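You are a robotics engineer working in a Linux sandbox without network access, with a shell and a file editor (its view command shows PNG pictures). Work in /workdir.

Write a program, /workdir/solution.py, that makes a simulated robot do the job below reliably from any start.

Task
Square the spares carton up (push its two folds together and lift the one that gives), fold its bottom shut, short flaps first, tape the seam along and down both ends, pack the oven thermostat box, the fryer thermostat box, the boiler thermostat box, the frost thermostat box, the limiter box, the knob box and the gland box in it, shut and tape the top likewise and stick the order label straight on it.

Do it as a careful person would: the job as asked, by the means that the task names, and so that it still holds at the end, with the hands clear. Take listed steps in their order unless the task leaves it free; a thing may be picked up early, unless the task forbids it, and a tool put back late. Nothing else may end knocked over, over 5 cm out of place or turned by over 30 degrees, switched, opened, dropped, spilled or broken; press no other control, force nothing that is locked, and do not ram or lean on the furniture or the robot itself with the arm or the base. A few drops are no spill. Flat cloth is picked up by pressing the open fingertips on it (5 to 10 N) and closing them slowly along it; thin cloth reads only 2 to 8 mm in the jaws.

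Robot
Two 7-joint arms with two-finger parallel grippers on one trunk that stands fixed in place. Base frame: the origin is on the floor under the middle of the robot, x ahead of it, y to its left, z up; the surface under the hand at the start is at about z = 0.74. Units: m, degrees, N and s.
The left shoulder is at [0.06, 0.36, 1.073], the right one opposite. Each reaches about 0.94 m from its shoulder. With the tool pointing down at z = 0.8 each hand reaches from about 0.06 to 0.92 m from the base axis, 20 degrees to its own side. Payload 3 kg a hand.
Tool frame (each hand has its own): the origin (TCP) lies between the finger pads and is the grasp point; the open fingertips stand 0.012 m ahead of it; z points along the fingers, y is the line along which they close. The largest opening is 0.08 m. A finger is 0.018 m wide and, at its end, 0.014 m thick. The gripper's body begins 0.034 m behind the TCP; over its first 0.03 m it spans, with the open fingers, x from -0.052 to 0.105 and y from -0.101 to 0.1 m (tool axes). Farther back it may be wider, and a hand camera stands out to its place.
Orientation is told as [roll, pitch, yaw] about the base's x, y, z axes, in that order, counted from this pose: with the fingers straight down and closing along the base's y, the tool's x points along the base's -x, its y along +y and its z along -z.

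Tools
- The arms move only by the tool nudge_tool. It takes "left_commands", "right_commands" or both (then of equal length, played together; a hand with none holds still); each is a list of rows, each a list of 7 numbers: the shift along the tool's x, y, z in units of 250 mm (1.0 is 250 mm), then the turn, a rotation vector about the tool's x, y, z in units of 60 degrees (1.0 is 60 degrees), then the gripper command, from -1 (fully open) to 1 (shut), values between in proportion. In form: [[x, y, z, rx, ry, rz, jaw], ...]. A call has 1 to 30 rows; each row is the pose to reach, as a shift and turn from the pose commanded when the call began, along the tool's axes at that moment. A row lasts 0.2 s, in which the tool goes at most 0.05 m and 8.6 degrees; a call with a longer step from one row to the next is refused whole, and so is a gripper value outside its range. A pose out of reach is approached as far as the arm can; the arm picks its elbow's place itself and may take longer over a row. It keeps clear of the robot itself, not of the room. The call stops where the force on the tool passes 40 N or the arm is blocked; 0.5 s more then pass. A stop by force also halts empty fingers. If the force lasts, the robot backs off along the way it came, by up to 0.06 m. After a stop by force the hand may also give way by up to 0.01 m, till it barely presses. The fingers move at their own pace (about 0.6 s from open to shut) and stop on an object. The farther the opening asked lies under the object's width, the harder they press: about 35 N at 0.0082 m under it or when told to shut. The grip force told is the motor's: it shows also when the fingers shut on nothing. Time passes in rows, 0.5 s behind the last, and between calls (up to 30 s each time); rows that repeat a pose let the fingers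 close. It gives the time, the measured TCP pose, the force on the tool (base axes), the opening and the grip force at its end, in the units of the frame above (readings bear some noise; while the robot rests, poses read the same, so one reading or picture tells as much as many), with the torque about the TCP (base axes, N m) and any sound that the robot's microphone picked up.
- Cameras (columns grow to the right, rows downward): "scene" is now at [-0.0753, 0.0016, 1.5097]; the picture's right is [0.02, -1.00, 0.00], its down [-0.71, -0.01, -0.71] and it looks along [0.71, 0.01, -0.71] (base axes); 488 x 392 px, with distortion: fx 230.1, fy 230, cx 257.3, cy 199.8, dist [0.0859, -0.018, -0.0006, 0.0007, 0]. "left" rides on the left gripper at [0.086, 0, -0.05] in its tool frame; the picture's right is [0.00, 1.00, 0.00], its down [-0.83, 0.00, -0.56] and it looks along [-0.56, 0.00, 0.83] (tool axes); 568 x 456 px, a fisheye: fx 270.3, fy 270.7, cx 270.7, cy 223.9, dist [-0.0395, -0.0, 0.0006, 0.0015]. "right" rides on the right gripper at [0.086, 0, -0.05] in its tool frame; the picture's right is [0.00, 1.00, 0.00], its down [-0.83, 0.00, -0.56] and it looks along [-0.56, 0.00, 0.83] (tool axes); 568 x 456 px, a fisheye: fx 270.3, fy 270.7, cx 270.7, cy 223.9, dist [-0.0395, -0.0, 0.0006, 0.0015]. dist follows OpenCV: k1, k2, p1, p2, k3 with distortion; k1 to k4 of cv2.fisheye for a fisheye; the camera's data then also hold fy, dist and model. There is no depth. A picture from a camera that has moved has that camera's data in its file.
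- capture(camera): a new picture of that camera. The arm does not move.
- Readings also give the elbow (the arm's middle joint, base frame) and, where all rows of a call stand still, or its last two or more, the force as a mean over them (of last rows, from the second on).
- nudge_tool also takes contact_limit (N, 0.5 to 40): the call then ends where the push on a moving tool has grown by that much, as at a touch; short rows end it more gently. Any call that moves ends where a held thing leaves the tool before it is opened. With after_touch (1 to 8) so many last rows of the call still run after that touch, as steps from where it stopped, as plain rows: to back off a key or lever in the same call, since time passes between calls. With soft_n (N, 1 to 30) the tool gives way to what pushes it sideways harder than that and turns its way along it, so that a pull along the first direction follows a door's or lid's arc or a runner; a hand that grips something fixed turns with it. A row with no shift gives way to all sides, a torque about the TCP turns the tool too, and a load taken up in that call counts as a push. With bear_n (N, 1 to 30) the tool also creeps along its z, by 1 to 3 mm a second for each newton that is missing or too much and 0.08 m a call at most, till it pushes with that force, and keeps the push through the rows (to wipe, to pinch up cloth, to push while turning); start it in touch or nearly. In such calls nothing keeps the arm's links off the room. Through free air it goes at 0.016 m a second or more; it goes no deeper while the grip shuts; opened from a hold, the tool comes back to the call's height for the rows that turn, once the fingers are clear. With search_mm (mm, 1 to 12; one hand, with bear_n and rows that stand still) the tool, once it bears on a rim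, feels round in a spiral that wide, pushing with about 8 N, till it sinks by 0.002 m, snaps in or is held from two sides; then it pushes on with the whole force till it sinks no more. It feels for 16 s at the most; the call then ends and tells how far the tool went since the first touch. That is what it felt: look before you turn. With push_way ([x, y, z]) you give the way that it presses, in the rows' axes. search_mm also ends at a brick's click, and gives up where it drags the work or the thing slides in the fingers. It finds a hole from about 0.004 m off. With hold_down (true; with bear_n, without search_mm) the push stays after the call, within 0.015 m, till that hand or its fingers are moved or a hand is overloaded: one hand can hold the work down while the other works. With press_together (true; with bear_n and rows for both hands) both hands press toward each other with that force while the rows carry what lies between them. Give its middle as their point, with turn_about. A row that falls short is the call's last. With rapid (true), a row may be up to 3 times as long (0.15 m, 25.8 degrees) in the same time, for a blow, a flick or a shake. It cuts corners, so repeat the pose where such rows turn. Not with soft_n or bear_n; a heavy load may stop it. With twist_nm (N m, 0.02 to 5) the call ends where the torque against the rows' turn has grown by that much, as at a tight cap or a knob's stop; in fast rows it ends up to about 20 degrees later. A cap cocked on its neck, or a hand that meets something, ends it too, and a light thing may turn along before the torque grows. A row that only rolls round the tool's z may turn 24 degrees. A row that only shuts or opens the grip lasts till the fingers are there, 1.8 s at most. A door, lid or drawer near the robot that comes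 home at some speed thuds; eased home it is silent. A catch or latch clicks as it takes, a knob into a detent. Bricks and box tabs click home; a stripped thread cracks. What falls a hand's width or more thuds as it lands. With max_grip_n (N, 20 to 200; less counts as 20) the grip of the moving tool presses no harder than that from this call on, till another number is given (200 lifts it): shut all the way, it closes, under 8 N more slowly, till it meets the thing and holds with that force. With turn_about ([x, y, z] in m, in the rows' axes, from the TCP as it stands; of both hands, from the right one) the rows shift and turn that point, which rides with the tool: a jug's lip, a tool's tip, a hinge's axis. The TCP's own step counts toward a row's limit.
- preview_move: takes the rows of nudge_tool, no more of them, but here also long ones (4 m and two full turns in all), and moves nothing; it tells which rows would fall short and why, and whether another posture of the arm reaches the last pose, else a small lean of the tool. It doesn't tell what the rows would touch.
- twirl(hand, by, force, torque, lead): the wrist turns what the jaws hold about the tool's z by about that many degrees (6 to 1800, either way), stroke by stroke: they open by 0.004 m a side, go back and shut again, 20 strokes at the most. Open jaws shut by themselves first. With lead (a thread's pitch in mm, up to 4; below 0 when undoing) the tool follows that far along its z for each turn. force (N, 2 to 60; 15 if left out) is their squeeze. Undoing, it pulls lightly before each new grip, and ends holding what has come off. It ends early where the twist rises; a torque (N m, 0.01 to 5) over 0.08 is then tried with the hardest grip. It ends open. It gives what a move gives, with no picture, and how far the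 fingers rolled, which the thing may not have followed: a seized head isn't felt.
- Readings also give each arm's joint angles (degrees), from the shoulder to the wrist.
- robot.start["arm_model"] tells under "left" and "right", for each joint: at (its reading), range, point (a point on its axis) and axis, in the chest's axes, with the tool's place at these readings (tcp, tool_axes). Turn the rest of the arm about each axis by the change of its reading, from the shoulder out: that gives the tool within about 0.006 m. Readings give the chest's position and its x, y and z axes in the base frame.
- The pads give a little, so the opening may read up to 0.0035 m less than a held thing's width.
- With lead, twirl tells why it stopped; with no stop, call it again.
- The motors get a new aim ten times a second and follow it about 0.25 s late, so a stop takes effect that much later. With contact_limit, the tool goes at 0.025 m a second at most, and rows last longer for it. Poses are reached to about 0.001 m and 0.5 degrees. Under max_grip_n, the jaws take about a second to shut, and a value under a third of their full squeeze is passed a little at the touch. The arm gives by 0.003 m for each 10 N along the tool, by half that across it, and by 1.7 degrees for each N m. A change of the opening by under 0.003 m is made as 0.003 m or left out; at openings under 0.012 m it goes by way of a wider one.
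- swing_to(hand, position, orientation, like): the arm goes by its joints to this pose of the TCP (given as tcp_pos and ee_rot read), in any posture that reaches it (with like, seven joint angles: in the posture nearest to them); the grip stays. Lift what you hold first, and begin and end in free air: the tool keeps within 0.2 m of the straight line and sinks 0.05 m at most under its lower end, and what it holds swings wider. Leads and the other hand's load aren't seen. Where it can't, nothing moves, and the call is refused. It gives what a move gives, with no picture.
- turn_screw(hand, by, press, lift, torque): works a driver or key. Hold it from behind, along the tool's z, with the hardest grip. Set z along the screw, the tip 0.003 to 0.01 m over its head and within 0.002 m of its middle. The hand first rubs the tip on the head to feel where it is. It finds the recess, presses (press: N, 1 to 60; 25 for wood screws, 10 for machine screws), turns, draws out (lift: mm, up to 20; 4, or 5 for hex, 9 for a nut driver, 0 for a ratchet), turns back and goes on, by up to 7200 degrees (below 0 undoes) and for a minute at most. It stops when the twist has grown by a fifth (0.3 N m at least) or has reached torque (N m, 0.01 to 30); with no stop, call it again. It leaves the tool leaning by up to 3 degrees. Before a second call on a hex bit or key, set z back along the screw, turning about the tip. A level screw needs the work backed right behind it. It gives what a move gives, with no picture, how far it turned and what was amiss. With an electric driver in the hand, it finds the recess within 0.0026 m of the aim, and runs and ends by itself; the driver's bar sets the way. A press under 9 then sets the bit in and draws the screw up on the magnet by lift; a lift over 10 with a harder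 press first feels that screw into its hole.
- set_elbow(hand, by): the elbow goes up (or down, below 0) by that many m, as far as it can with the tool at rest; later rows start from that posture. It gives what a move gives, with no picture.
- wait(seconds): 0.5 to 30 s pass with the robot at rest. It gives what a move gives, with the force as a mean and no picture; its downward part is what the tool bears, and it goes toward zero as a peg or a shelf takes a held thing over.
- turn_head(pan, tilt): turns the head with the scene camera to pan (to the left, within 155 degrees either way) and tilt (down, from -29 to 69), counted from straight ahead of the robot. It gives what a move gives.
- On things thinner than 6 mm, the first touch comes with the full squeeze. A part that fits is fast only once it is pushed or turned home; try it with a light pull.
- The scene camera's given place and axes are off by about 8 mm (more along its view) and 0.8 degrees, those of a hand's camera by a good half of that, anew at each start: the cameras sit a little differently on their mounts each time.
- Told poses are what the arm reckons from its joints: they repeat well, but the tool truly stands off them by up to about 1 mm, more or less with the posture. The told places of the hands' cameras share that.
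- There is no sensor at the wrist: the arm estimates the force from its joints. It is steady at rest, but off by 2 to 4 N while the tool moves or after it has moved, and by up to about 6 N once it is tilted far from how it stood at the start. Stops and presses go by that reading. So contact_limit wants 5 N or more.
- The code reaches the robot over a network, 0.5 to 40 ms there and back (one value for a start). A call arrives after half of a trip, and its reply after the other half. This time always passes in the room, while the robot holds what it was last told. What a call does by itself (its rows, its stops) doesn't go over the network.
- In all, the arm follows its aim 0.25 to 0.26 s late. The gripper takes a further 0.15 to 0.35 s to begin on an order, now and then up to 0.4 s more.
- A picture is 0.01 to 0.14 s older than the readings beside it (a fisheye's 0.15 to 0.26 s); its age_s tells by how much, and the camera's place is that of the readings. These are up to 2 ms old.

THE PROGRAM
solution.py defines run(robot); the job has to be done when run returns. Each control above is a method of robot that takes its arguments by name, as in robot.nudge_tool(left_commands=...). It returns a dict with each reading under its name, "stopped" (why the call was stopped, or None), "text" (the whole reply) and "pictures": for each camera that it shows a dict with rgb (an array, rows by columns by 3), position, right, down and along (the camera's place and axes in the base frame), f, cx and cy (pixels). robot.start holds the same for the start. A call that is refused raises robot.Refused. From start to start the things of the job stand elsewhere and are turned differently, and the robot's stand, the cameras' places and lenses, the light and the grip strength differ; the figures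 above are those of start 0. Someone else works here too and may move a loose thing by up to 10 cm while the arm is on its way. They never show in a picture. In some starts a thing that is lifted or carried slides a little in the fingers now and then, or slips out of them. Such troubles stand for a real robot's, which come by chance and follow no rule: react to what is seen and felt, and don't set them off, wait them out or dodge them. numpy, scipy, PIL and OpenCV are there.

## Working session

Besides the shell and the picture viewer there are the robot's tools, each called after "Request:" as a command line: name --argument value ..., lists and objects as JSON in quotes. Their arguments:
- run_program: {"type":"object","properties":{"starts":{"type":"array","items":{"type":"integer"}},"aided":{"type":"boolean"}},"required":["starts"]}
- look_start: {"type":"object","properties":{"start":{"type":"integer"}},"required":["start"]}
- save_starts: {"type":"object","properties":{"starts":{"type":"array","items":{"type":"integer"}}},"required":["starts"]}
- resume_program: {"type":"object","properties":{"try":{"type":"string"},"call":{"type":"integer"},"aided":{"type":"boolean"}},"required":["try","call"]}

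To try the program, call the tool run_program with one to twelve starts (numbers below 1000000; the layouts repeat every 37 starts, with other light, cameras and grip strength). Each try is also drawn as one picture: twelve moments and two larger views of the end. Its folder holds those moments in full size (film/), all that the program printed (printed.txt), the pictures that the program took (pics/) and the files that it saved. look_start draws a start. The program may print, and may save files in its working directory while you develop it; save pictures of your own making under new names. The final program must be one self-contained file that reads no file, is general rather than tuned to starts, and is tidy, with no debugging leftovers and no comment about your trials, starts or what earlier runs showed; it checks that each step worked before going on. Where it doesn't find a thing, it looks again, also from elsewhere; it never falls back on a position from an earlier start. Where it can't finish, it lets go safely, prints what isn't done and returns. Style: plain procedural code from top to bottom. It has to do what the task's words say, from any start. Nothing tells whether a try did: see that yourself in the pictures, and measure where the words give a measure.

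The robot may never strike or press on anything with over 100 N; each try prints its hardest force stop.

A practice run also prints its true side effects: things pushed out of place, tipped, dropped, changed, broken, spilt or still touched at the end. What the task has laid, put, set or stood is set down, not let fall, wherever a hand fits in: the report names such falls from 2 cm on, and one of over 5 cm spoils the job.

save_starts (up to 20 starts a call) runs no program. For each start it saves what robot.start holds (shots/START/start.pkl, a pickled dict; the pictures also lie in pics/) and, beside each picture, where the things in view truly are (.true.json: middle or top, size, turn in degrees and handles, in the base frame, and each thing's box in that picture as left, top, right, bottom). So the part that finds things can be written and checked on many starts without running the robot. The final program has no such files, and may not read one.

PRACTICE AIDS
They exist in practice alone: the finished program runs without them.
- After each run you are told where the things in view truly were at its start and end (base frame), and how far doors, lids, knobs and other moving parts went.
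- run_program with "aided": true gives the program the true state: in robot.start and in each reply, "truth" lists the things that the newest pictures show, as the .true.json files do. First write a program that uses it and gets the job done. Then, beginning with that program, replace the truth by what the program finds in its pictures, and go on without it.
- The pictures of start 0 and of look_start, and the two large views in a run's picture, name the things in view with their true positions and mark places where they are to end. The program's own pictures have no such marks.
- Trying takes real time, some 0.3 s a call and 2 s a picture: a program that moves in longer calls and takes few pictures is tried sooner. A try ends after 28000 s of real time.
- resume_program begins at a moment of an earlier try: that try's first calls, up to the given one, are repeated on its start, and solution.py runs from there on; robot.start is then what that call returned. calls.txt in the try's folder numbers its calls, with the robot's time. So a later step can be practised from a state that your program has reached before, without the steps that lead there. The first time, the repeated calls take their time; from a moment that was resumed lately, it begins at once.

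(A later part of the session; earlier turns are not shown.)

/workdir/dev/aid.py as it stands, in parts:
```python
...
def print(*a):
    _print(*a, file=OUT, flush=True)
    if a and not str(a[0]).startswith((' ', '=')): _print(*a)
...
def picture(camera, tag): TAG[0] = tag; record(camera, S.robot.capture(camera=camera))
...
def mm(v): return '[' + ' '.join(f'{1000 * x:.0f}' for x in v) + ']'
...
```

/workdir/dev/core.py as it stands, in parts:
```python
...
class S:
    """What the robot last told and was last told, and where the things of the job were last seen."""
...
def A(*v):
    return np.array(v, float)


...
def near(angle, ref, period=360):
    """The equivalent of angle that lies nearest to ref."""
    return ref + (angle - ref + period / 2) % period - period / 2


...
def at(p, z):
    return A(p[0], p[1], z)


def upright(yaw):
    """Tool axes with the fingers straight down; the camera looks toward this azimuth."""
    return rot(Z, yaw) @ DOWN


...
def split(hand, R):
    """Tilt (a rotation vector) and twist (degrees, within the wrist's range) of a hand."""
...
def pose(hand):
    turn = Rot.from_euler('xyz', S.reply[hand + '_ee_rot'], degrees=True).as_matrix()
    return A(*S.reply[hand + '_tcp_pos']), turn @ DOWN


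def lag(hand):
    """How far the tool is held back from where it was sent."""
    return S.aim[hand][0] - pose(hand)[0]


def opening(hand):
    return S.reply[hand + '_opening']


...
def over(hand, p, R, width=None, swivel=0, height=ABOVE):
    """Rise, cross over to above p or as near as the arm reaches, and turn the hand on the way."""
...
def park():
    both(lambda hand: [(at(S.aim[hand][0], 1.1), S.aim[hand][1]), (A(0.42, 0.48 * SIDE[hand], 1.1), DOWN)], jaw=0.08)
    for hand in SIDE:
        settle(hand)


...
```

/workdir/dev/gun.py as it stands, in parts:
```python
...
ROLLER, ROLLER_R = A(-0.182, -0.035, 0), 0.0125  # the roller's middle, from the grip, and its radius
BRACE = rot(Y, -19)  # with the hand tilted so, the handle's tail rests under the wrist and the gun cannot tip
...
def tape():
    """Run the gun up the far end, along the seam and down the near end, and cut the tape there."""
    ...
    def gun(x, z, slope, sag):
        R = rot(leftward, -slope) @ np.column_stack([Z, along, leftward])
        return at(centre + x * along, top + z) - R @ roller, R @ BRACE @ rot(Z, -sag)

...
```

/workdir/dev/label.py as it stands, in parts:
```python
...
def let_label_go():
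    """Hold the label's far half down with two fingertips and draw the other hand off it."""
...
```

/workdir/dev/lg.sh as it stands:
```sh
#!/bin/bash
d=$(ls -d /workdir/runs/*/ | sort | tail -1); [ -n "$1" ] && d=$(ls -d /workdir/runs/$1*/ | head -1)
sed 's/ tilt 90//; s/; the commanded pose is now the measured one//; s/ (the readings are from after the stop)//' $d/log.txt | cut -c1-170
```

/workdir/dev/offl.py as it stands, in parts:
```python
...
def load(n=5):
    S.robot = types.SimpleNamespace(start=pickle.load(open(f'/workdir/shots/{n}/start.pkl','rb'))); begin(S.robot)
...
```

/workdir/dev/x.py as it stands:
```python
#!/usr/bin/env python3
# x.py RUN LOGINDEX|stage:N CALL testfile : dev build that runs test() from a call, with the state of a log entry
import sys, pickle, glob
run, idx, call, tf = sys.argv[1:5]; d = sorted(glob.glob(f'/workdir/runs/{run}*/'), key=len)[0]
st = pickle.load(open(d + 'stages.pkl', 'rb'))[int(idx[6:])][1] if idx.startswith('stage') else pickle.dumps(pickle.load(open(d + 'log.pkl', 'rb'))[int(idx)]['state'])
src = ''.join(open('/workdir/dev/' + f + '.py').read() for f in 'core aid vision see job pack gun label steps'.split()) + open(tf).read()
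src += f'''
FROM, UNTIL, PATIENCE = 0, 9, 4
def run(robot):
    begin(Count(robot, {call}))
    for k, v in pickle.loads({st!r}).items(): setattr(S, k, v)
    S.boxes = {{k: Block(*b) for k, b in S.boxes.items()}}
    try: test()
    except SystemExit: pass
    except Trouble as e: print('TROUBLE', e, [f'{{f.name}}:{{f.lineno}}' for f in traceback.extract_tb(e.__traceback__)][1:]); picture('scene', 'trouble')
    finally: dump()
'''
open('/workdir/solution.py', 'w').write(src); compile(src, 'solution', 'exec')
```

```bash
cd /workdir/dev; ./lg.sh 098_start9 | sed -n '/== 3/,$p' | head -30;  ./lg.sh 098_start24 | sed -n '/== 3/,$p' | head -34; python3 lv.py 098_start24 0.8 4 list | tr ' ' '\n' | tail -32 | tr '\n' ' '
```

```text
== 3 tape the bottom call 128 t 288
   carton [4 18] 89.7 sk-0 0.65 err [1 1] -0.3
   turned F [2 -2 0] [2 1 2] lag [1 -0 -0] [2 -1 -0] th=90 lbf=86 rbf=87 fbf=38 bbf=43 [636 68 921] 1.0
   carton [1 0] 2.1 sk-1 0.75 err [-0 -1] 1.1
   gun [663 -243] 0.2 0.96 err [1 -1] 0.2
   aside 0.0
   gun gripped [-41 18 0] 0.0 0 0.022
   force 21.1
   slide [-1 2] 0.86
   gun start [-41 17 1] -10.0 89 0.022
   [154. -54.] [3. 0.] 0.022 [ 1.6 -0.2 -0.4] 
   [116. -54.] [3. 0.] 0.0232 [-0.5  0.3 -0.8] 
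   [116.  -8.] [3. 0.] 0.0232 [-0.8  0.1 -0.5] rip
   [54.  8.] [10.  0.] 0.022 [ 1.1 -0.8 -4.6] rip, rip, rip
   [-116.    8.] [10.  0.] 0.022 [ 1.7  0.  -4.5] rip, rip, rip
   [-142.    1.] [96.  0.] 0.022 [ 1.2 -0.4 -1.5] 
   [-142.   -6.] [96.  0.] 0.022 [ 1.4 -0.5 -1.3] 
   [-138.   -6.] [96.  0.] 0.022 [ 1.6  0.  -1. ] 
   [-136.   -6.] [96.  0.] 0.022 [ 1.6 -0.  -1.6] rip
   [-134.   -6.] [96.  0.] 0.022 [ 3.2 -0.9 -1.1] 
   [-134.  -51.] [96.  0.] 0.022 [ 3.7 -0.5 -1.1] rip
   [-136.  -53.] [62.  0.] 0.0223 [ 1.8 -0.4 -1.1] 
   [-136.  -54.] [48.  0.] 0.0223 [ 1.1 -0.6 -1.1] 
   [-136.  -54.] [44.  0.] 0.0223 [ 1.5 -0.5 -1.4] 
   [-136.  -55.] [40.  0.] 0.0223 [ 1.7 -0.2 -0.9] snap
   [-184.  -55.] [40.  0.] 0.0223 [ 1.6 -0.  -1.5] 
   [-169.   30.] [8. 0.] 0.022 [ 0.9 -0.1 -0.7] 
   taped F [2 -2 0] [2 0 -5] lag [1 0 0] [1 -0 -1] th=90 lbf=90 rbf=90 fbf=90 bbf=90 [638 -20 876] 1.0
tape_seam: a pose is out of reach
   TROUBLE call 178 t 407 ['tape_seam:1506', 'put_gun_back:1272', 'go:162'] qL[ 1 13 11 124 73 57 51] qR[-44 67 100 105 164 -33 -61]
== 3 tape the bottom call 132 t 272
   carton [7 12] 89.1 sk-1 0.77 err [-1 0] 0.1
   turned F [-1 0 1] [2 -3 1] lag [-0 1 1] [-0 -2 -2] th=90 lbf=86 rbf=87 fbf=40 bbf=43 [634 70 921] 1.0
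   carton [-1 1] 1.1 sk1 0.92 err [-0 0] 0.1
   gun [665 -241] 0.6 0.98 err [3 1] 0.6
   aside 0.0
   gun gripped [-38 17 2] 1.0 0 0.0221
   force 34.0
   slide [1 -0] 0.75
   gun start [-39 17 1] 6.0 90 0.0221
   [154. -54.] [3. 0.] 0.0221 [ 0.9 -1.2 -2.6] 
   [116. -54.] [3. 0.] 0.0224 [-1.9  0.1 -3.2] rip
   [116.  -8.] [3. 0.] 0.0228 [-1.   1.  -4.1] rip
   [54.  8.] [10.  0.] 0.0221 [ 1.  -0.1 -3. ] rip
   [-116.    8.] [10.  0.] 0.0221 [ 1.3 -0.2 -2.6] rip, snap
   [-142.    1.] [96.  0.] 0.0221 [ 0.4 -1.2 -1.7] 
   [-142.   -6.] [96.  0.] 0.0221 [ 0.9 -1.  -2. ] 
   [-138.   -6.] [96.  0.] 0.0221 [ 0.8 -1.5 -1.7] 
   [-136.   -6.] [96.  0.] 0.0221 [ 0.5 -1.4 -1.9] 
   [-134.   -6.] [96.  0.] 0.0221 [ 0.6 -1.3 -2.3] 
   [-133.   -6.] [96.  0.] 0.0221 [ 0.7 -1.6 -1.8] rip
   [-132.   -6.] [96.  0.] 0.0221 [ 1.7 -1.5 -2.7] 
   [-132.  -51.] [96.  0.] 0.0221 [ 3.1 -1.1 -1.2] rip, rip
   [-132.  -53.] [62.  0.] 0.0221 [ 1.2 -0.8 -2.5] 
   [-132.  -54.] [48.  0.] 0.0221 [ 0.9 -0.7 -2.2] 
   [-132.  -54.] [44.  0.] 0.0221 [ 1.  -1.  -2.7] 
   [-132.  -55.] [40.  0.] 0.0221 [ 1.5 -0.7 -2.2] snap
   [-184.  -55.] [40.  0.] 0.0221 [ 1.2 -0.  -1.9] 
   [-169.   30.] [8. 0.] 0.0221 [ 1.4  0.4 -2.1] 
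   taped F [-3 0 -1] [6 -3 -3] lag [0 1 1] [0 -0 -2] th=90 lbf=90 rbf=90 fbf=90 bbf=90 [635 -18 876] 1.0
   gun back [-40 17 2] 0.0 0 0.0221
   carton [-1 -0] 1.3 sk1 0.88 err [-1 1] 0.3
   seam 0.34782608695652173 [array([0.5 , 0.51, 0.52], dtype=float32), array([0.6 , 0.62, 0.61], dtype=float32)]
tape_seam: the seam is not covered
31:r/find_carton 32:r/take_gun 33:s/gun gripped 34:l/tape 35:s/taped 36:s/gun back 37:l/find_carton 38:r/find_carton 39:s/trouble 40:l/find_carton 41:r/find_carton 42:r/take_gun 43:s/gun gripped 44:l/tape 45:s/gun back 46:s/trouble 47:l/find_carton 48:r/find_carton 49:r/take_gun 50:s/gun gripped 51:l/tape 52:s/taped 53:s/gun back 54:l/find_carton 55:r/find_carton 56:s/trouble 
```

```bash
cd /workdir/dev; ./lg.sh 098_start24 | grep -E "snap|seam|rip" | tail -22 | cut -c1-110; python3 lv.py 098_start24 0.9 3 34,37,38,47,54,55
```

```text
   [-133.   -6.] [96.  0.] 0.0221 [ 0.7 -1.6 -1.8] rip
   [-132.  -51.] [96.  0.] 0.0221 [ 3.1 -1.1 -1.2] rip, rip
   [-132.  -55.] [40.  0.] 0.0221 [ 1.5 -0.7 -2.2] snap
   seam 0.34782608695652173 [array([0.5 , 0.51, 0.52], dtype=float32), array([0.6 , 0.62, 0.61], dtype=float32
tape_seam: the seam is not covered
   gun gripped [-38 17 1] 1.0 0 0.0221
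   [116. -54.] [3. 0.] 0.0228 [-2.4  0.3 -3.9] rip
   [116.  -8.] [3. 0.] 0.0228 [-2.1  1.  -3.4] rip
   [54.  8.] [10.  0.] 0.0221 [ 0.5 -0.3 -2.5] rip
   [-116.    8.] [10.  0.] 0.0221 [ 0.7 -0.3 -2. ] snap
tape_seam: the tape did not run along the seam
   TROUBLE call 233 t 476 ['tape_seam:1503'] qL[ 1 18 10 123 75 57 47] qR[ -2 15 13 126 -16 22 23]
   gun gripped [-38 17 1] 2.0 0 0.0221
   [116. -54.] [3. 0.] 0.0228 [-2.2  0.5 -3.4] rip
   [116.  -8.] [3. 0.] 0.0228 [-1.8  0.7 -3.3] rip
   [54.  8.] [10.  0.] 0.0221 [ 0.3 -0.1 -2.5] rip, rip
   [-116.    8.] [10.  0.] 0.0221 [ 0.9  0.  -2. ] snap, rip, snap
   [-133.   -6.] [96.  0.] 0.0221 [-0.5 -1.2 -2.2] rip
   [-132.  -51.] [96.  0.] 0.0221 [ 2.1 -1.4 -2.4] rip
   [-132.  -55.] [40.  0.] 0.0221 [ 1.1 -0.6 -2.7] snap
   seam 0.5652173913043478 [array([0.5 , 0.6 , 0.52], dtype=float32), array([0.6 , 0.68, 0.61], dtype=float32)
tape_seam: the seam is not covered
/workdir/runs/098_start24/ (820, 1533, 3)
```

View /workdir/view/a.png

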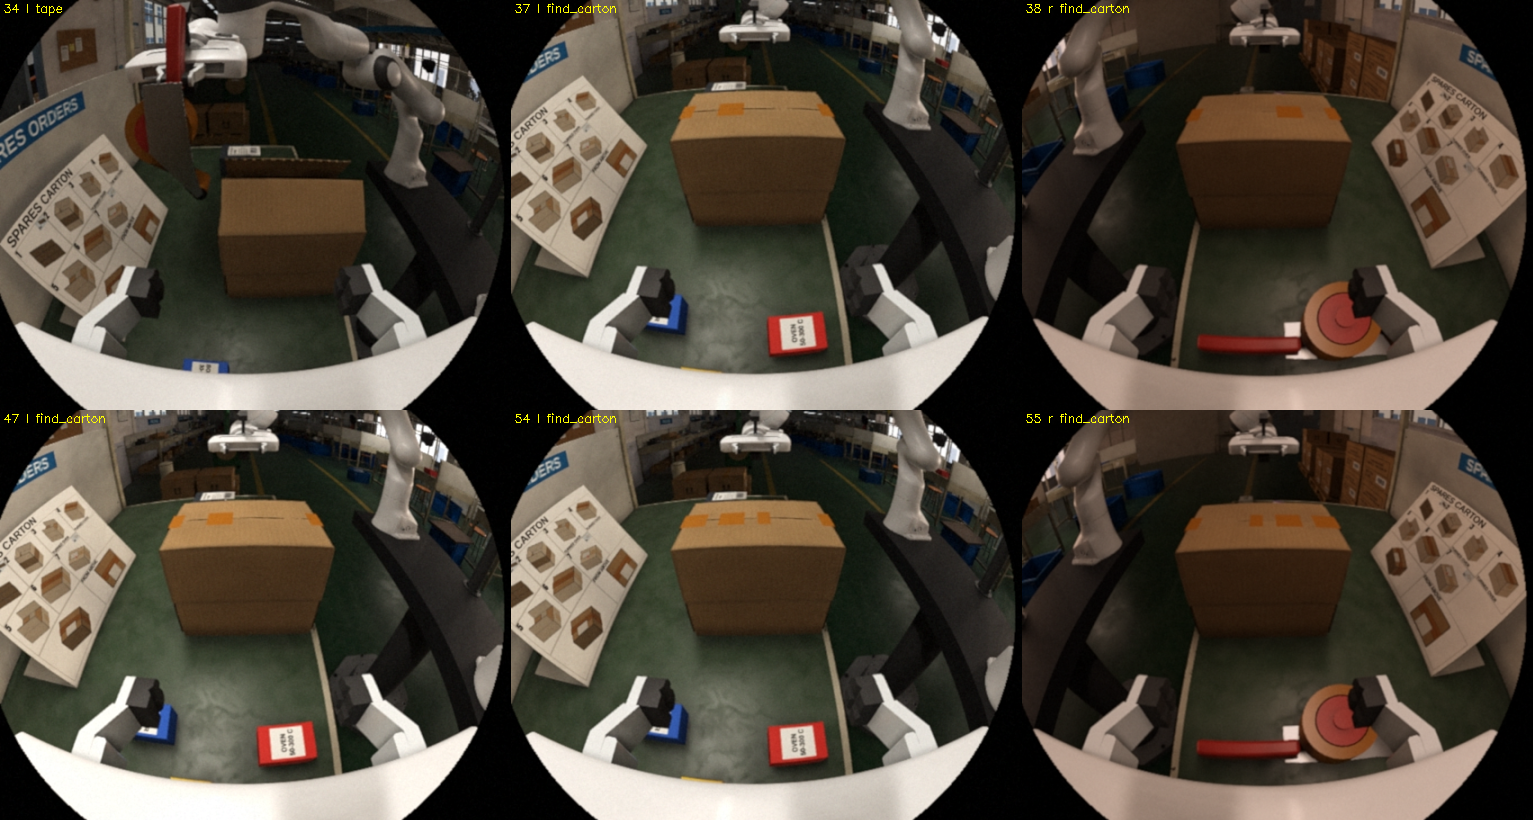

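```bash
cd /workdir/dev; cat > tp.py <<'E'
import re, glob, sys
for f in [f for a in sys.argv[1:] for f in sorted(glob.glob(f'/workdir/runs/{a}_*/log.txt'))]:
    s = open(f).read()
    for blk in s.split('   gun gripped')[1:]:
        g = re.search(r'gun start \[(\S+) (\S+) (\S+)\]', blk); sl = re.search(r'slide \[(\S+)', blk); F = re.search(r'force (\S+)', blk)
        rows = [(list(map(float, a.split())), list(map(float, b.split())), float(o), list(map(float, l.split())), h) for a, b, o, l, h in re.findall(r'^   \[([^\]]*)\] \[([^\]]*)\] (\S+) \[([^\]]*)\] ?(.*)$', blk, re.M)]
        if not rows or not g: continue
        top = [r for r in rows if r[1][0] == 10 and r[0][0] > -120]; near = [r for r in rows if r[1][0] == 96]
        print(f.split('/')[-2][:3] + '/' + f.split('start')[1][:-8].ljust(3), 'F', F[1][:2], 'x', g[1], 'sl', sl[1].rjust(2), 'free', rows[0][3][2], 'top', *[r[3][2] for r in top], 'wall', rows[1][0][0], 'near', near and near[-1][0][0], 'cut', *[f'{r[1][0]:.0f}' for r in rows if 'snap' in r[4]], 'last', rows[-3][1][0])
E
python3 tp.py 095 098; ./lg.sh 098_start12 | sed -n '/== 7/,$p' | sed -n 5,42p | cut -c1-100
```

```text
095/1   F 36 x -41 sl -1 free -0.1 top -4.5 -4.5 wall 116.0 near -134.0 cut 40 last 40.0
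095/1   F 36 x -40 sl  0 free 0.4 top -4.1 -4.3 wall 116.0 near -134.0 cut 3 62 40 last 40.0
095/2   F 20 x -42 sl  2 free 0.1 top -6.1 -5.9 wall 116.0 near -138.0 cut 40 last 40.0
095/2   F 20 x -41 sl  2 free -0.3 top -4.9 -5.1 wall 116.0 near -134.0 cut 3 62 40 last 40.0
095/4   F 21 x -43 sl -2 free -1.3 top -6.7 -6.6 wall 116.0 near -138.0 cut 40 last 40.0
095/4   F 20 x -43 sl -1 free -0.9 top -6.1 -5.8 wall 116.0 near -138.0 cut 3 62 40 last 40.0
095/6   F 19 x -40 sl  1 free 0.1 top -4.5 -4.4 wall 116.0 near -134.0 cut 40 last 40.0
098/11  F 33 x -41 sl -2 free -0.3 top -4.7 -4.7 wall 116.0 near -133.0 cut 40 last 40.0
098/11  F 33 x -41 sl  1 free 1.1 top -4.6 -4.6 wall 116.0 near -133.0 cut 3 62 40 last 40.0
098/12  F 31 x -42 sl -0 free 0.5 top -5.4 -4.9 wall 116.0 near -136.0 cut 62 40 last 40.0
098/12  F 31 x -41 sl -1 free -17.6 top -0.1 -1.6 wall 116.0 near -138.0 cut 10 10 96 last 35.0
098/12  F 30 x -42 sl -1 free 0.9 top -4.7 -4.3 wall 116.0 near -133.0 cut 3 62 40 last 40.0
098/13  F 44 x -40 sl  1 free -0.0 top -3.1 -3.2 wall 116.0 near -134.0 cut 62 40 last 40.0
098/13  F 43 x -40 sl  0 free 0.7 top -2.9 -2.9 wall 116.0 near -133.0 cut 3 62 40 last 40.0
098/15  F 32 x -38 sl  4 free 0.2 top -5.8 -5.9 wall 116.0 near -138.0 cut 62 40 last 40.0
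098/15  F 32 x -39 sl  1 free 0.6 top -2.6 -2.5 wall 116.0 near -132.0 cut 3 62 40 last 40.0
098/16  F 24 x -40 sl  3 free 0.1 top -5.3 -6.3 wall 116.0 near -138.0 cut 40 last 40.0
098/16  F 24 x -39 sl  1 free 0.3 top -3.1 -2.7 wall 116.0 near -134.0 cut 3 62 40 last 40.0
098/24  F 34 x -39 sl  1 free -2.6 top -3.0 -2.6 wall 116.0 near -132.0 cut 10 40 last 40.0
098/24  F 34 x -38 sl  1 free -2.4 top -2.5 -2.0 wall 116.0 near [] cut 10 last 3.0
098/24  F 33 x -38 sl  1 free -2.4 top -2.5 -2.0 wall 116.0 near -132.0 cut 10 40 last 40.0
098/35  F 28 x -40 sl  1 free 0.9 top -3.8 -3.8 wall 116.0 near -134.0 cut 40 last 40.0
098/35  F 29 x -40 sl  1 free 1.0 top -4.4 -4.2 wall 116.0 near -136.0 cut 3 62 40 last 40.0
098/6   F 20 x -40 sl  1 free 0.2 top -4.3 -4.1 wall 116.0 near -134.0 cut 40 last 40.0
098/6   F 19 x -40 sl  1 free -0.6 top -4.1 -4.2 wall 116.0 near -134.0 cut 3 62 40 last 40.0
098/7   F 35 x -41 sl  1 free 0.2 top -4.8 -5.0 wall 116.0 near -136.0 cut 40 last 40.0
098/7   F 34 x -42 sl -2 free -0.3 top -6.3 -6.2 wall 116.0 near -136.0 cut 3 62 40 last 40.0
098/9   F 21 x -41 sl -1 free -0.4 top -4.6 -4.5 wall 116.0 near -134.0 cut 40 last 40.0
   gun [742 -343] -5.7 0.97 err [1 1] 0.3
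   aside 0.02
   gun gripped [-41 17 -1] -6.0 1 0.0218
   force 31.3
   slide [-1 0] 0.78
   gun start [-41 17 -2] -22.0 89 0.0221
   [154. -54.] [3. 0.] 0.0237 [ -1.6  -0.1 -17.6] rip
   [116. -54.] [3. 0.] 0.0221 [ -3.1  -0.7 -18.4] 
   [116.  -8.] [3. 0.] 0.0226 [-1.1  0.1  2. ] rip
   [54.  8.] [10.  0.] 0.0278 [-2.3  0.7 -0.1] snap, rip
   [-116.    8.] [10.  0.] 0.0382 [-4.   2.  -1.6] snap, rip, snap, rip
   [-142.    1.] [96.  0.] 0.0224 [ 0.7  0.2 -1. ] snap
   [-142.   -6.] [96.  1.] 0.0226 [ 0.4  0.2 -1.6] 
   [-138.   -6.] [96.  1.] 0.0226 [ 4.7  0.8 -0.9] 
   [-138.  -51.] [96.  1.] 0.0283 [ 1.6 -1.7 -4.1] 
   [-138.  -53.] [62. 19.] 0.0239 [ 0.  -0.2 -0.2] rip
   [-138.  -54.] [48. 19.] 0.026 [-0.5  0.2 -1.7] rip
   [-138.  -54.] [44. 19.] 0.027 [-0.5  0.2 -1.3] 
   [-138.  -55.] [40. 19.] 0.0278 [ 0.2 -0.2 -1.9] rip
   [-138.  -55.] [37. 19.] 0.0289 [-0.   0.  -2.2] 
   [-136.  -56.] [35. 19.] 0.0294 [ 0.1 -0.5 -2.8] 
   [-134.  -57.] [33. 19.] 0.0299 [-2.6  0.6 -1.5] 
   [-130.  -57.] [33. 19.] 0.0299 [-1.   0.7 -1.4] 
   gun back [-114 17 14] -6.0 7 0.0221
tape_seam: the tape was not cut
   TROUBLE call 492 t 956 ['tape_seam:1503'] qL[-14 37 36 117 71 38 43] qR[-6 31 8 94 -5 55 10]
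   carton [-84 8] -6.8 sk10 0.78 err [15 -1] 0.2
   carton [-13 0] 0.2 sk1 0.92 err [0 0] 0.2
   gun [813 -349] -5.5 0.95 err [1 1] -0.5
   aside 0.0
   gun gripped [-41 17 -1] -5.0 1 0.0221
   force 30.7
   slide [-1 0] 0.88
   gun start [-42 17 -1] -23.0 89 0.0221
   [154. -54.] [3. 0.] 0.0221 [-0.2  0.2  0.9] 
   [116. -54.] [3. 0.] 0.0226 [-2.6  0.  -0.2] rip
   [116.  -8.] [3. 0.] 0.0229 [-1.7  0.4  0.7] snap, rip, rip
   [54.  8.] [10.  0.] 0.0221 [-0.5 -0.7 -4.7] rip, rip, rip
```

```bash
cd /workdir/dev; ./lg.sh 098_start35 | sed -n '/== 7/,$p' | sed -n 10,30p | cut -c1-100;  ./lg.sh 098_start12 | sed -n '/== 7/,$p' | head -5; python3 - <<'E'
import pickle
L=pickle.load(open('../runs/098_start12/log.pkl','rb'))
for i,e in enumerate(L):
    if 440<e['call']<494: print(i,e['cam'],e['tag'],e['call'],[(t['centre'],t['yaw']) for t in e['truth'] if t['name']=='spares carton'])
L=pickle.load(open('../runs/098_start35/log.pkl','rb'))
print([(i,e['tag'],e['call']) for i,e in enumerate(L) if e['tag'] in ('tape','gun back','taped')])
E
cat > t1.py <<'E'
def test():
    park()
    over('left', S.centre + A(0.13, 0.02, 0), upright(-180), height=0.95); picture('left', 'far')
    over('left', S.centre + A(-0.13, 0.02, 0), upright(0), height=0.95); picture('left', 'near')
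E
./x.py 098_start35 -1 514 t1.py
```

```text
   gun start [-40 17 -1] -21.0 89 0.022
   [154. -54.] [3. 0.] 0.022 [-0.1 -0.5  1. ] 
   [116. -54.] [3. 0.] 0.0225 [-2.2  0.4 -0.6] rip
   [116.  -8.] [3. 0.] 0.0227 [-1.9  0.9  0.4] snap, rip, rip
   [54.  8.] [10.  0.] 0.022 [-0.9  0.6 -4.4] rip, rip, rip
   [-116.    8.] [10.  0.] 0.022 [-0.6  0.6 -4.2] rip, rip, rip
   [-142.    1.] [96.  0.] 0.022 [0.3 0.6 0.6] 
   [-142.   -6.] [96.  0.] 0.022 [0.2 0.6 0.6] 
   [-138.   -6.] [96.  0.] 0.022 [-0.3  0.   0.4] 
   [-136.   -6.] [96.  0.] 0.022 [ 1.3 -0.1  0.1] rip
   [-136.  -51.] [96.  0.] 0.022 [ 1.5 -0.1  0.6] rip, rip
   [-137.  -53.] [62.  0.] 0.022 [ 0.5 -0.2  0.1] snap, rip
   [-137.  -54.] [48.  0.] 0.022 [ 0.5 -0.1  1.1] 
   [-137.  -54.] [44.  0.] 0.022 [ 0.6 -0.2  0.5] 
   [-137.  -55.] [40.  0.] 0.022 [ 0.2 -0.2  0.6] snap
   [-184.  -55.] [40.  0.] 0.022 [-0.4 -0.5  0.5] 
   [-169.   30.] [8. 0.] 0.022 [-0.5 -0.4  0.1] 
   taped F [0 -1 -1] [-2 -1 -6] lag [-0 -0 0] [-1 -1 1] th=90 ltf=90 rtf=90 ftf=90 btf=90 [636 -10 7
   gun back [-42 18 -1] -16.0 1 0.022
   carton [2 -0] -0.7 sk-1 1.00 err [1 -0] -0.7
   seam 1.0 [array([0.82, 0.83, 0.53], dtype=float32), array([0.8 , 0.84, 0.54], dtype=float32)]
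== 7 tape the top call 427 t 826
   carton [9 -4] 91.3 sk-0 0.81 err [0 -1] 0.3
   turned F [3 1 0] [2 1 1] lag [0 -0 0] [0 -1 1] th=90 ltf=87 rtf=87 ftf=43 btf=35 [633 77 792] 0.0
   carton [-3 -0] -0.2 sk1 1.00 err [-1 -0] -0.2
   gun [742 -343] -5.7 0.97 err [1 1] 0.3
91 right take_gun 442 [([0.633, 0.077, 0.792], 0.0)]
92 scene gun gripped 453 [([0.633, 0.077, 0.792], 0.0)]
93 left tape 457 [([0.633, 0.077, 0.792], 0.0)]
94 scene gun back 482 [([0.546, 0.086, 0.792], -7.0)]
95 scene trouble 493 [([0.546, 0.086, 0.792], -7.0)]
[(37, 'tape', 169), (38, 'taped', 194), (39, 'gun back', 197), (94, 'tape', 427), (95, 'taped', 451), (96, 'gun back', 454)]
```

Request:
resume_program --try "098_start35" --call 514

```text
start 35: the program ran to its end; ended at 1045 s after 7 calls; force stops 0; side effects: none; picture: runs/099_start35/film.png
truly, at the start (base frame, m): spares carton middle [0.611, 0.015, 0.742], turned -91.0 degrees; oven thermostat box middle [0.578, 0.217, 0.76], turned -100.0 degrees; spares carton inside top [0.567, 0.016, 0.828], turned -91.0 degrees; fryer thermostat box middle [0.836, -0.003, 0.76], turned -151.0 degrees; boiler thermostat box middle [0.714, 0.224, 0.76], turned -65.0 degrees; frost thermostat box middle [0.826, 0.375, 0.76], turned -76.0 degrees; limiter box middle [0.855, 0.223, 0.758], turned 41.0 degrees; knob box middle [0.569, 0.301, 0.761], turned -54.0 degrees; gland box middle [0.857, 0.123, 0.755], turned -82.0 degrees; order label middle [0.727, -0.574, 0.815], turned -79.0 degrees; spares carton back bottom flap middle [0.515, -0.153, 0.752], turned to 0.0 degrees (shut 90.0, open 0.0); spares carton back wall middle [0.609, -0.155, 0.752], turned to 178.0 degrees (shut 90.0, open 0.0); spares carton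 front bottom flap middle [0.518, 0.016, 0.742], turned to 0.0 degrees (shut 90.0, open 0.0); spares carton left bottom flap middle [0.522, 0.052, 0.749], turned to 0.0 degrees (shut 90.0, open 0.0); spares carton back top flap middle [0.703, -0.156, 0.752], turned to 0.0 degrees (shut 90.0, open 0.0); spares carton left wall middle [0.612, 0.05, 0.749], turned to 2.0 degrees (shut 90.0, open 0.0)
truly, at the end (base frame, m): spares carton middle [0.637, 0.077, 0.792], turned 0.0 degrees; order label middle [0.635, -0.052, 0.845], turned -88.0 degrees; spares carton left top flap middle [0.558, -0.01, 0.839], turned to 89.9 degrees (shut 90.0, open 0.0); spares carton left wall middle [0.514, -0.009, 0.792], turned to 89.9 degrees (shut 90.0, open 0.0); spares carton front top flap middle [0.636, 0.034, 0.843], turned to 90.2 degrees (shut 90.0, open 0.0); spares carton back top flap middle [0.636, -0.054, 0.843], turned to 90.2 degrees (shut 90.0, open 0.0); spares carton back wall middle [0.636, -0.097, 0.792], turned to 90.1 degrees (shut 90.0, open 0.0)
truly, parts that move: spares carton back bottom flap turns from 90 (shut) to 0 (open) degrees: 0 at the start, 0 to 90.3 on the way, 90 at the end; spares carton back wall turns from 90 (shut) to 0 (open) degrees: 178 at the start, 45 to 178 on the way, 90.1 at the end; spares carton front bottom flap turns from 90 (shut) to 0 (open) degrees: 0 at the start, 0 to 90.3 on the way, 90 at the end; spares carton left bottom flap turns from 90 (shut) to 0 (open) degrees: 0 at the start, 0 to 99.3 on the way, 89.7 at the end; spares carton back top flap turns from 90 (shut) to 0 (open) degrees: 0 at the start, -25.1 to 90.3 on the way, 90.2 at the end; spares carton left wall turns from 90 (shut) to 0 (open) degrees: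 2 at the start, 2 to 135 on the way, 89.9 at the end; spares carton left top flap turns from 90 (shut) to 0 (open) degrees: 0 at the start, 0 to 99.6 on the way, 89.9 at the end; spares carton front top flap turns from 90 (shut) to 0 (open) degrees: 0 at the start, -24.6 to 90.3 on the way, 90.2 at the end
```

```bash
cd /workdir/dev; ./lg.sh 098_start12 | sed -n '/== 5/,/== 6/p' | grep -v "carton\|settle" | cut -c1-200; python3 - <<'E'
import pickle, cv2, numpy as np
L=pickle.load(open('../runs/098_start12/log.pkl','rb')); M=pickle.load(open('../runs/099_start35/log.pkl','rb'))
print([(i,e['call'],t['centre'],t['tilt']) for i,e in enumerate(L) for t in e['truth'] if t['name'].startswith('fryer') and i>50][::3])
print([(i,e['tag'],e['call']) for i,e in enumerate(L) if 50<i<66])
ins=[i for i,e in enumerate(L) if e['tag']=='inside']
cv2.imwrite('../view/a.png',np.vstack([np.hstack([e['pic']['rgb'][:400,:,::-1] for e in r]) for r in ((L[ins[-1]],L[93]),M[:2])]))
E
```

```text
== 5 pack the boxes call 256 t 528
   gripped oven thermostat 0.051 549.4
   set 0.051 0.0027 False
   gripped fryer thermostat 0.051 578.2
The fryer thermostat box: stopped in row 1 (left hand): the held thing left the tool
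   gripped fryer thermostat 0.051 603.1
   set 0.051 -0.0014 False
   gripped boiler thermostat 0.0507 632.3
   set 0.0507 0.0007 True
   gripped frost thermostat 0.0507 662.2
   set 0.0507 0.0022 True
   ove[43 62 767]94/0 fry[-46 58 767]91/0 boi[42 -15 766]91/4 fro[-44 -16 766]92/4
   gripped limiter 0.045 692.6
   set 0.045 -0.0022 False
   gripped knob 0.0489 722.1
   set 0.0486 -0.0014 False
   gripped gland 0.045 751.0
   set 0.045 -0.0009 False
   ove[43 62 767]94/0 fry[-46 58 767]91/0 boi[42 -15 765]91/4 fro[-44 -16 766]92/4 lim[37 59 805]92/0 kno[-30 -17 807]1/4 gla[36 -16 801]91/4
== 6 fold the top shut call 404 t 769
[(51, 259, [0.805, 0.351, 0.76], 0), (54, 272, [0.805, 0.351, 0.76], 0), (57, 289, [0.797, 0.367, 0.775], 21), (60, 302, [0.761, 0.378, 0.76], 0), (63, 319, [0.586, 0.048, 0.767], 0), (66, 336, [0.586, 0.048, 0.767], 0), (69, 351, [0.586, 0.048, 0.767], 0), (72, 361, [0.586, 0.048, 0.767], 0), (75, 378, [0.586, 0.048, 0.767], 0), (78, 395, [0.586, 0.048, 0.767], 0), (81, 407, [0.586, 0.048, 0.767], 0), (84, 427, [0.598, 0.046, 0.767], 0), (87, 430, [0.598, 0.046, 0.767], 0)]
[(51, 'find_carton', 259), (52, 'find_boxes', 263), (53, 'pick', 266), (54, 'stow', 272), (55, 'stow', 272), (56, 'pick', 283), (57, 'stow', 289), (58, 'stow', 289), (59, 'pick', 299), (60, 'pick', 302), (61, 'stow', 308), (62, 'stow', 308), (63, 'pick', 319), (64, 'stow', 325), (65, 'stow', 325)]
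```

View /workdir/view/a.png

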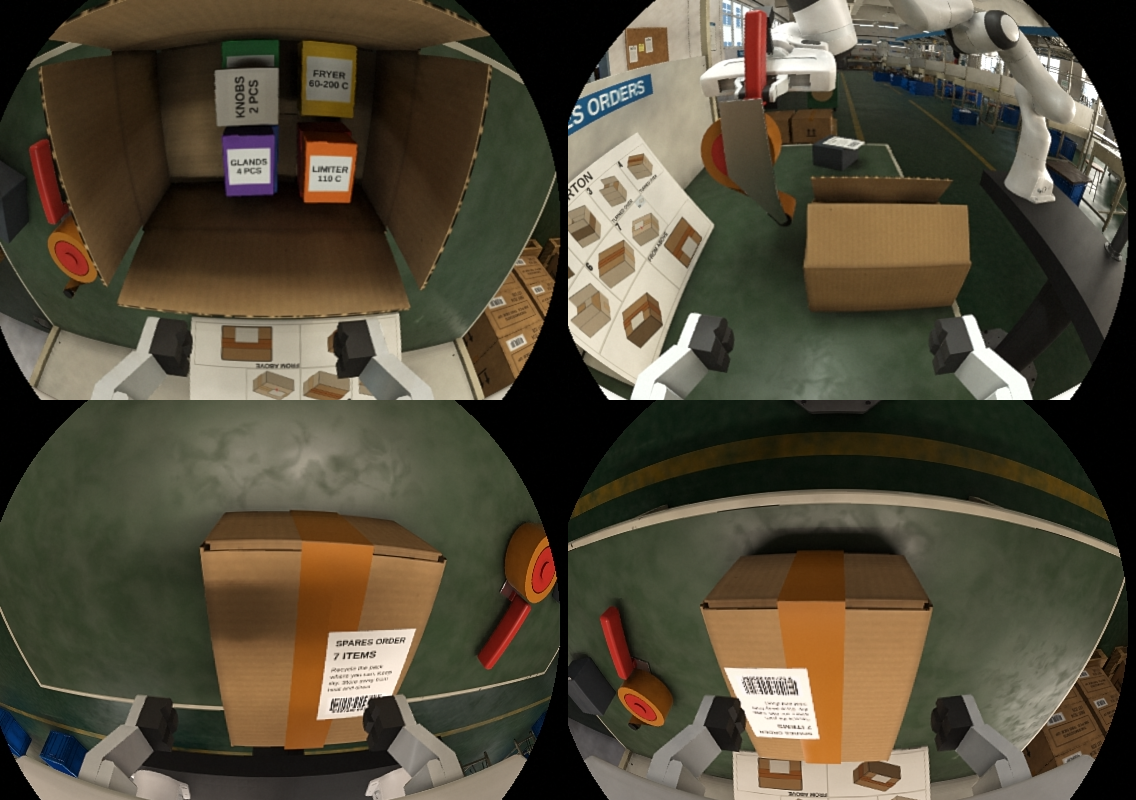

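```bash
cd /workdir/dev
cat > t1.py <<'E'
_roll = play
def play(paths, jaws=None, **o):
    if list(paths) == ['right'] and len(paths['right']) > 6 and S.fine and not o:
        for k in range(0, len(paths['right']), 3):
            h = S.heard; S.heard = ''; _roll({'right': paths['right'][k:k + 3]}, jaws)
            p, R = pose('right'); r = p + R @ BRACE.T @ ROLLER - at(S.centre, S.top)
            print('     ', mm(r), opening('right'), mm(lag('right')), np.round(S.reply['right_joint angles']).astype(int), S.heard[7:]); S.heard = h + S.heard
    else: _roll(paths, jaws, **o)
_hs = hold_shut
def hold_shut(): _hs(); S.fine = True
def test():
    S.fine = False; S.jaw['right'] = 0
    tape()
E
python3 - <<'E'
import pickle
for r in ('098_start35','098_start9'):
    L=pickle.load(open(f'../runs/{r}/log.pkl','rb')); print([(i,e['tag'],e['call']) for i,e in enumerate(L) if e['tag'] in ('tape','gun gripped')])
E
```

```text
[(36, 'gun gripped', 165), (37, 'tape', 169), (93, 'gun gripped', 423), (94, 'tape', 427)]
[(33, 'gun gripped', 148), (34, 'tape', 152)]
```

```bash
cd /workdir/dev; ls; wc -l core.py vision.py see.py job.py pack.py gun.py label.py steps.py aid.py main.py; cat t1.py
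```

```text
aid.py
c1.py
cam.py
core.py
corners.pkl
cs.py
data.py
gl.py
gun.py
job.py
label.py
lg.sh
lv.py
m.py
main.py
mk.sh
mont.py
offl.py
old
p2.py
p3.py
pack.py
pr.sh
see.py
sm.sh
steps.py
sub.py
t1.py
t_box.py
t_fl.py
t_flat.py
t_gun.py
t_j.py
t_r.py
t_st.py
t_t.py
tp.py
vision.py
vt.py
x.py
  265 core.py
  172 vision.py
  200 see.py
  246 job.py
  227 pack.py
  133 gun.py
   90 label.py
  151 steps.py
  103 aid.py
    7 main.py
 1594 total
_roll = play
def play(paths, jaws=None, **o):
    if list(paths) == ['right'] and len(paths['right']) > 6 and S.fine and not o:
        for k in range(0, len(paths['right']), 3):
            h = S.heard; S.heard = ''; _roll({'right': paths['right'][k:k + 3]}, jaws)
            p, R = pose('right'); r = p + R @ BRACE.T @ ROLLER - at(S.centre, S.top)
            print('     ', mm(r), opening('right'), mm(lag('right')), np.round(S.reply['right_joint angles']).astype(int), S.heard[7:]); S.heard = h + S.heard
    else: _roll(paths, jaws, **o)
_hs = hold_shut
def hold_shut(): _hs(); S.fine = True
def test():
    S.fine = False; S.jaw['right'] = 0
    tape()
```

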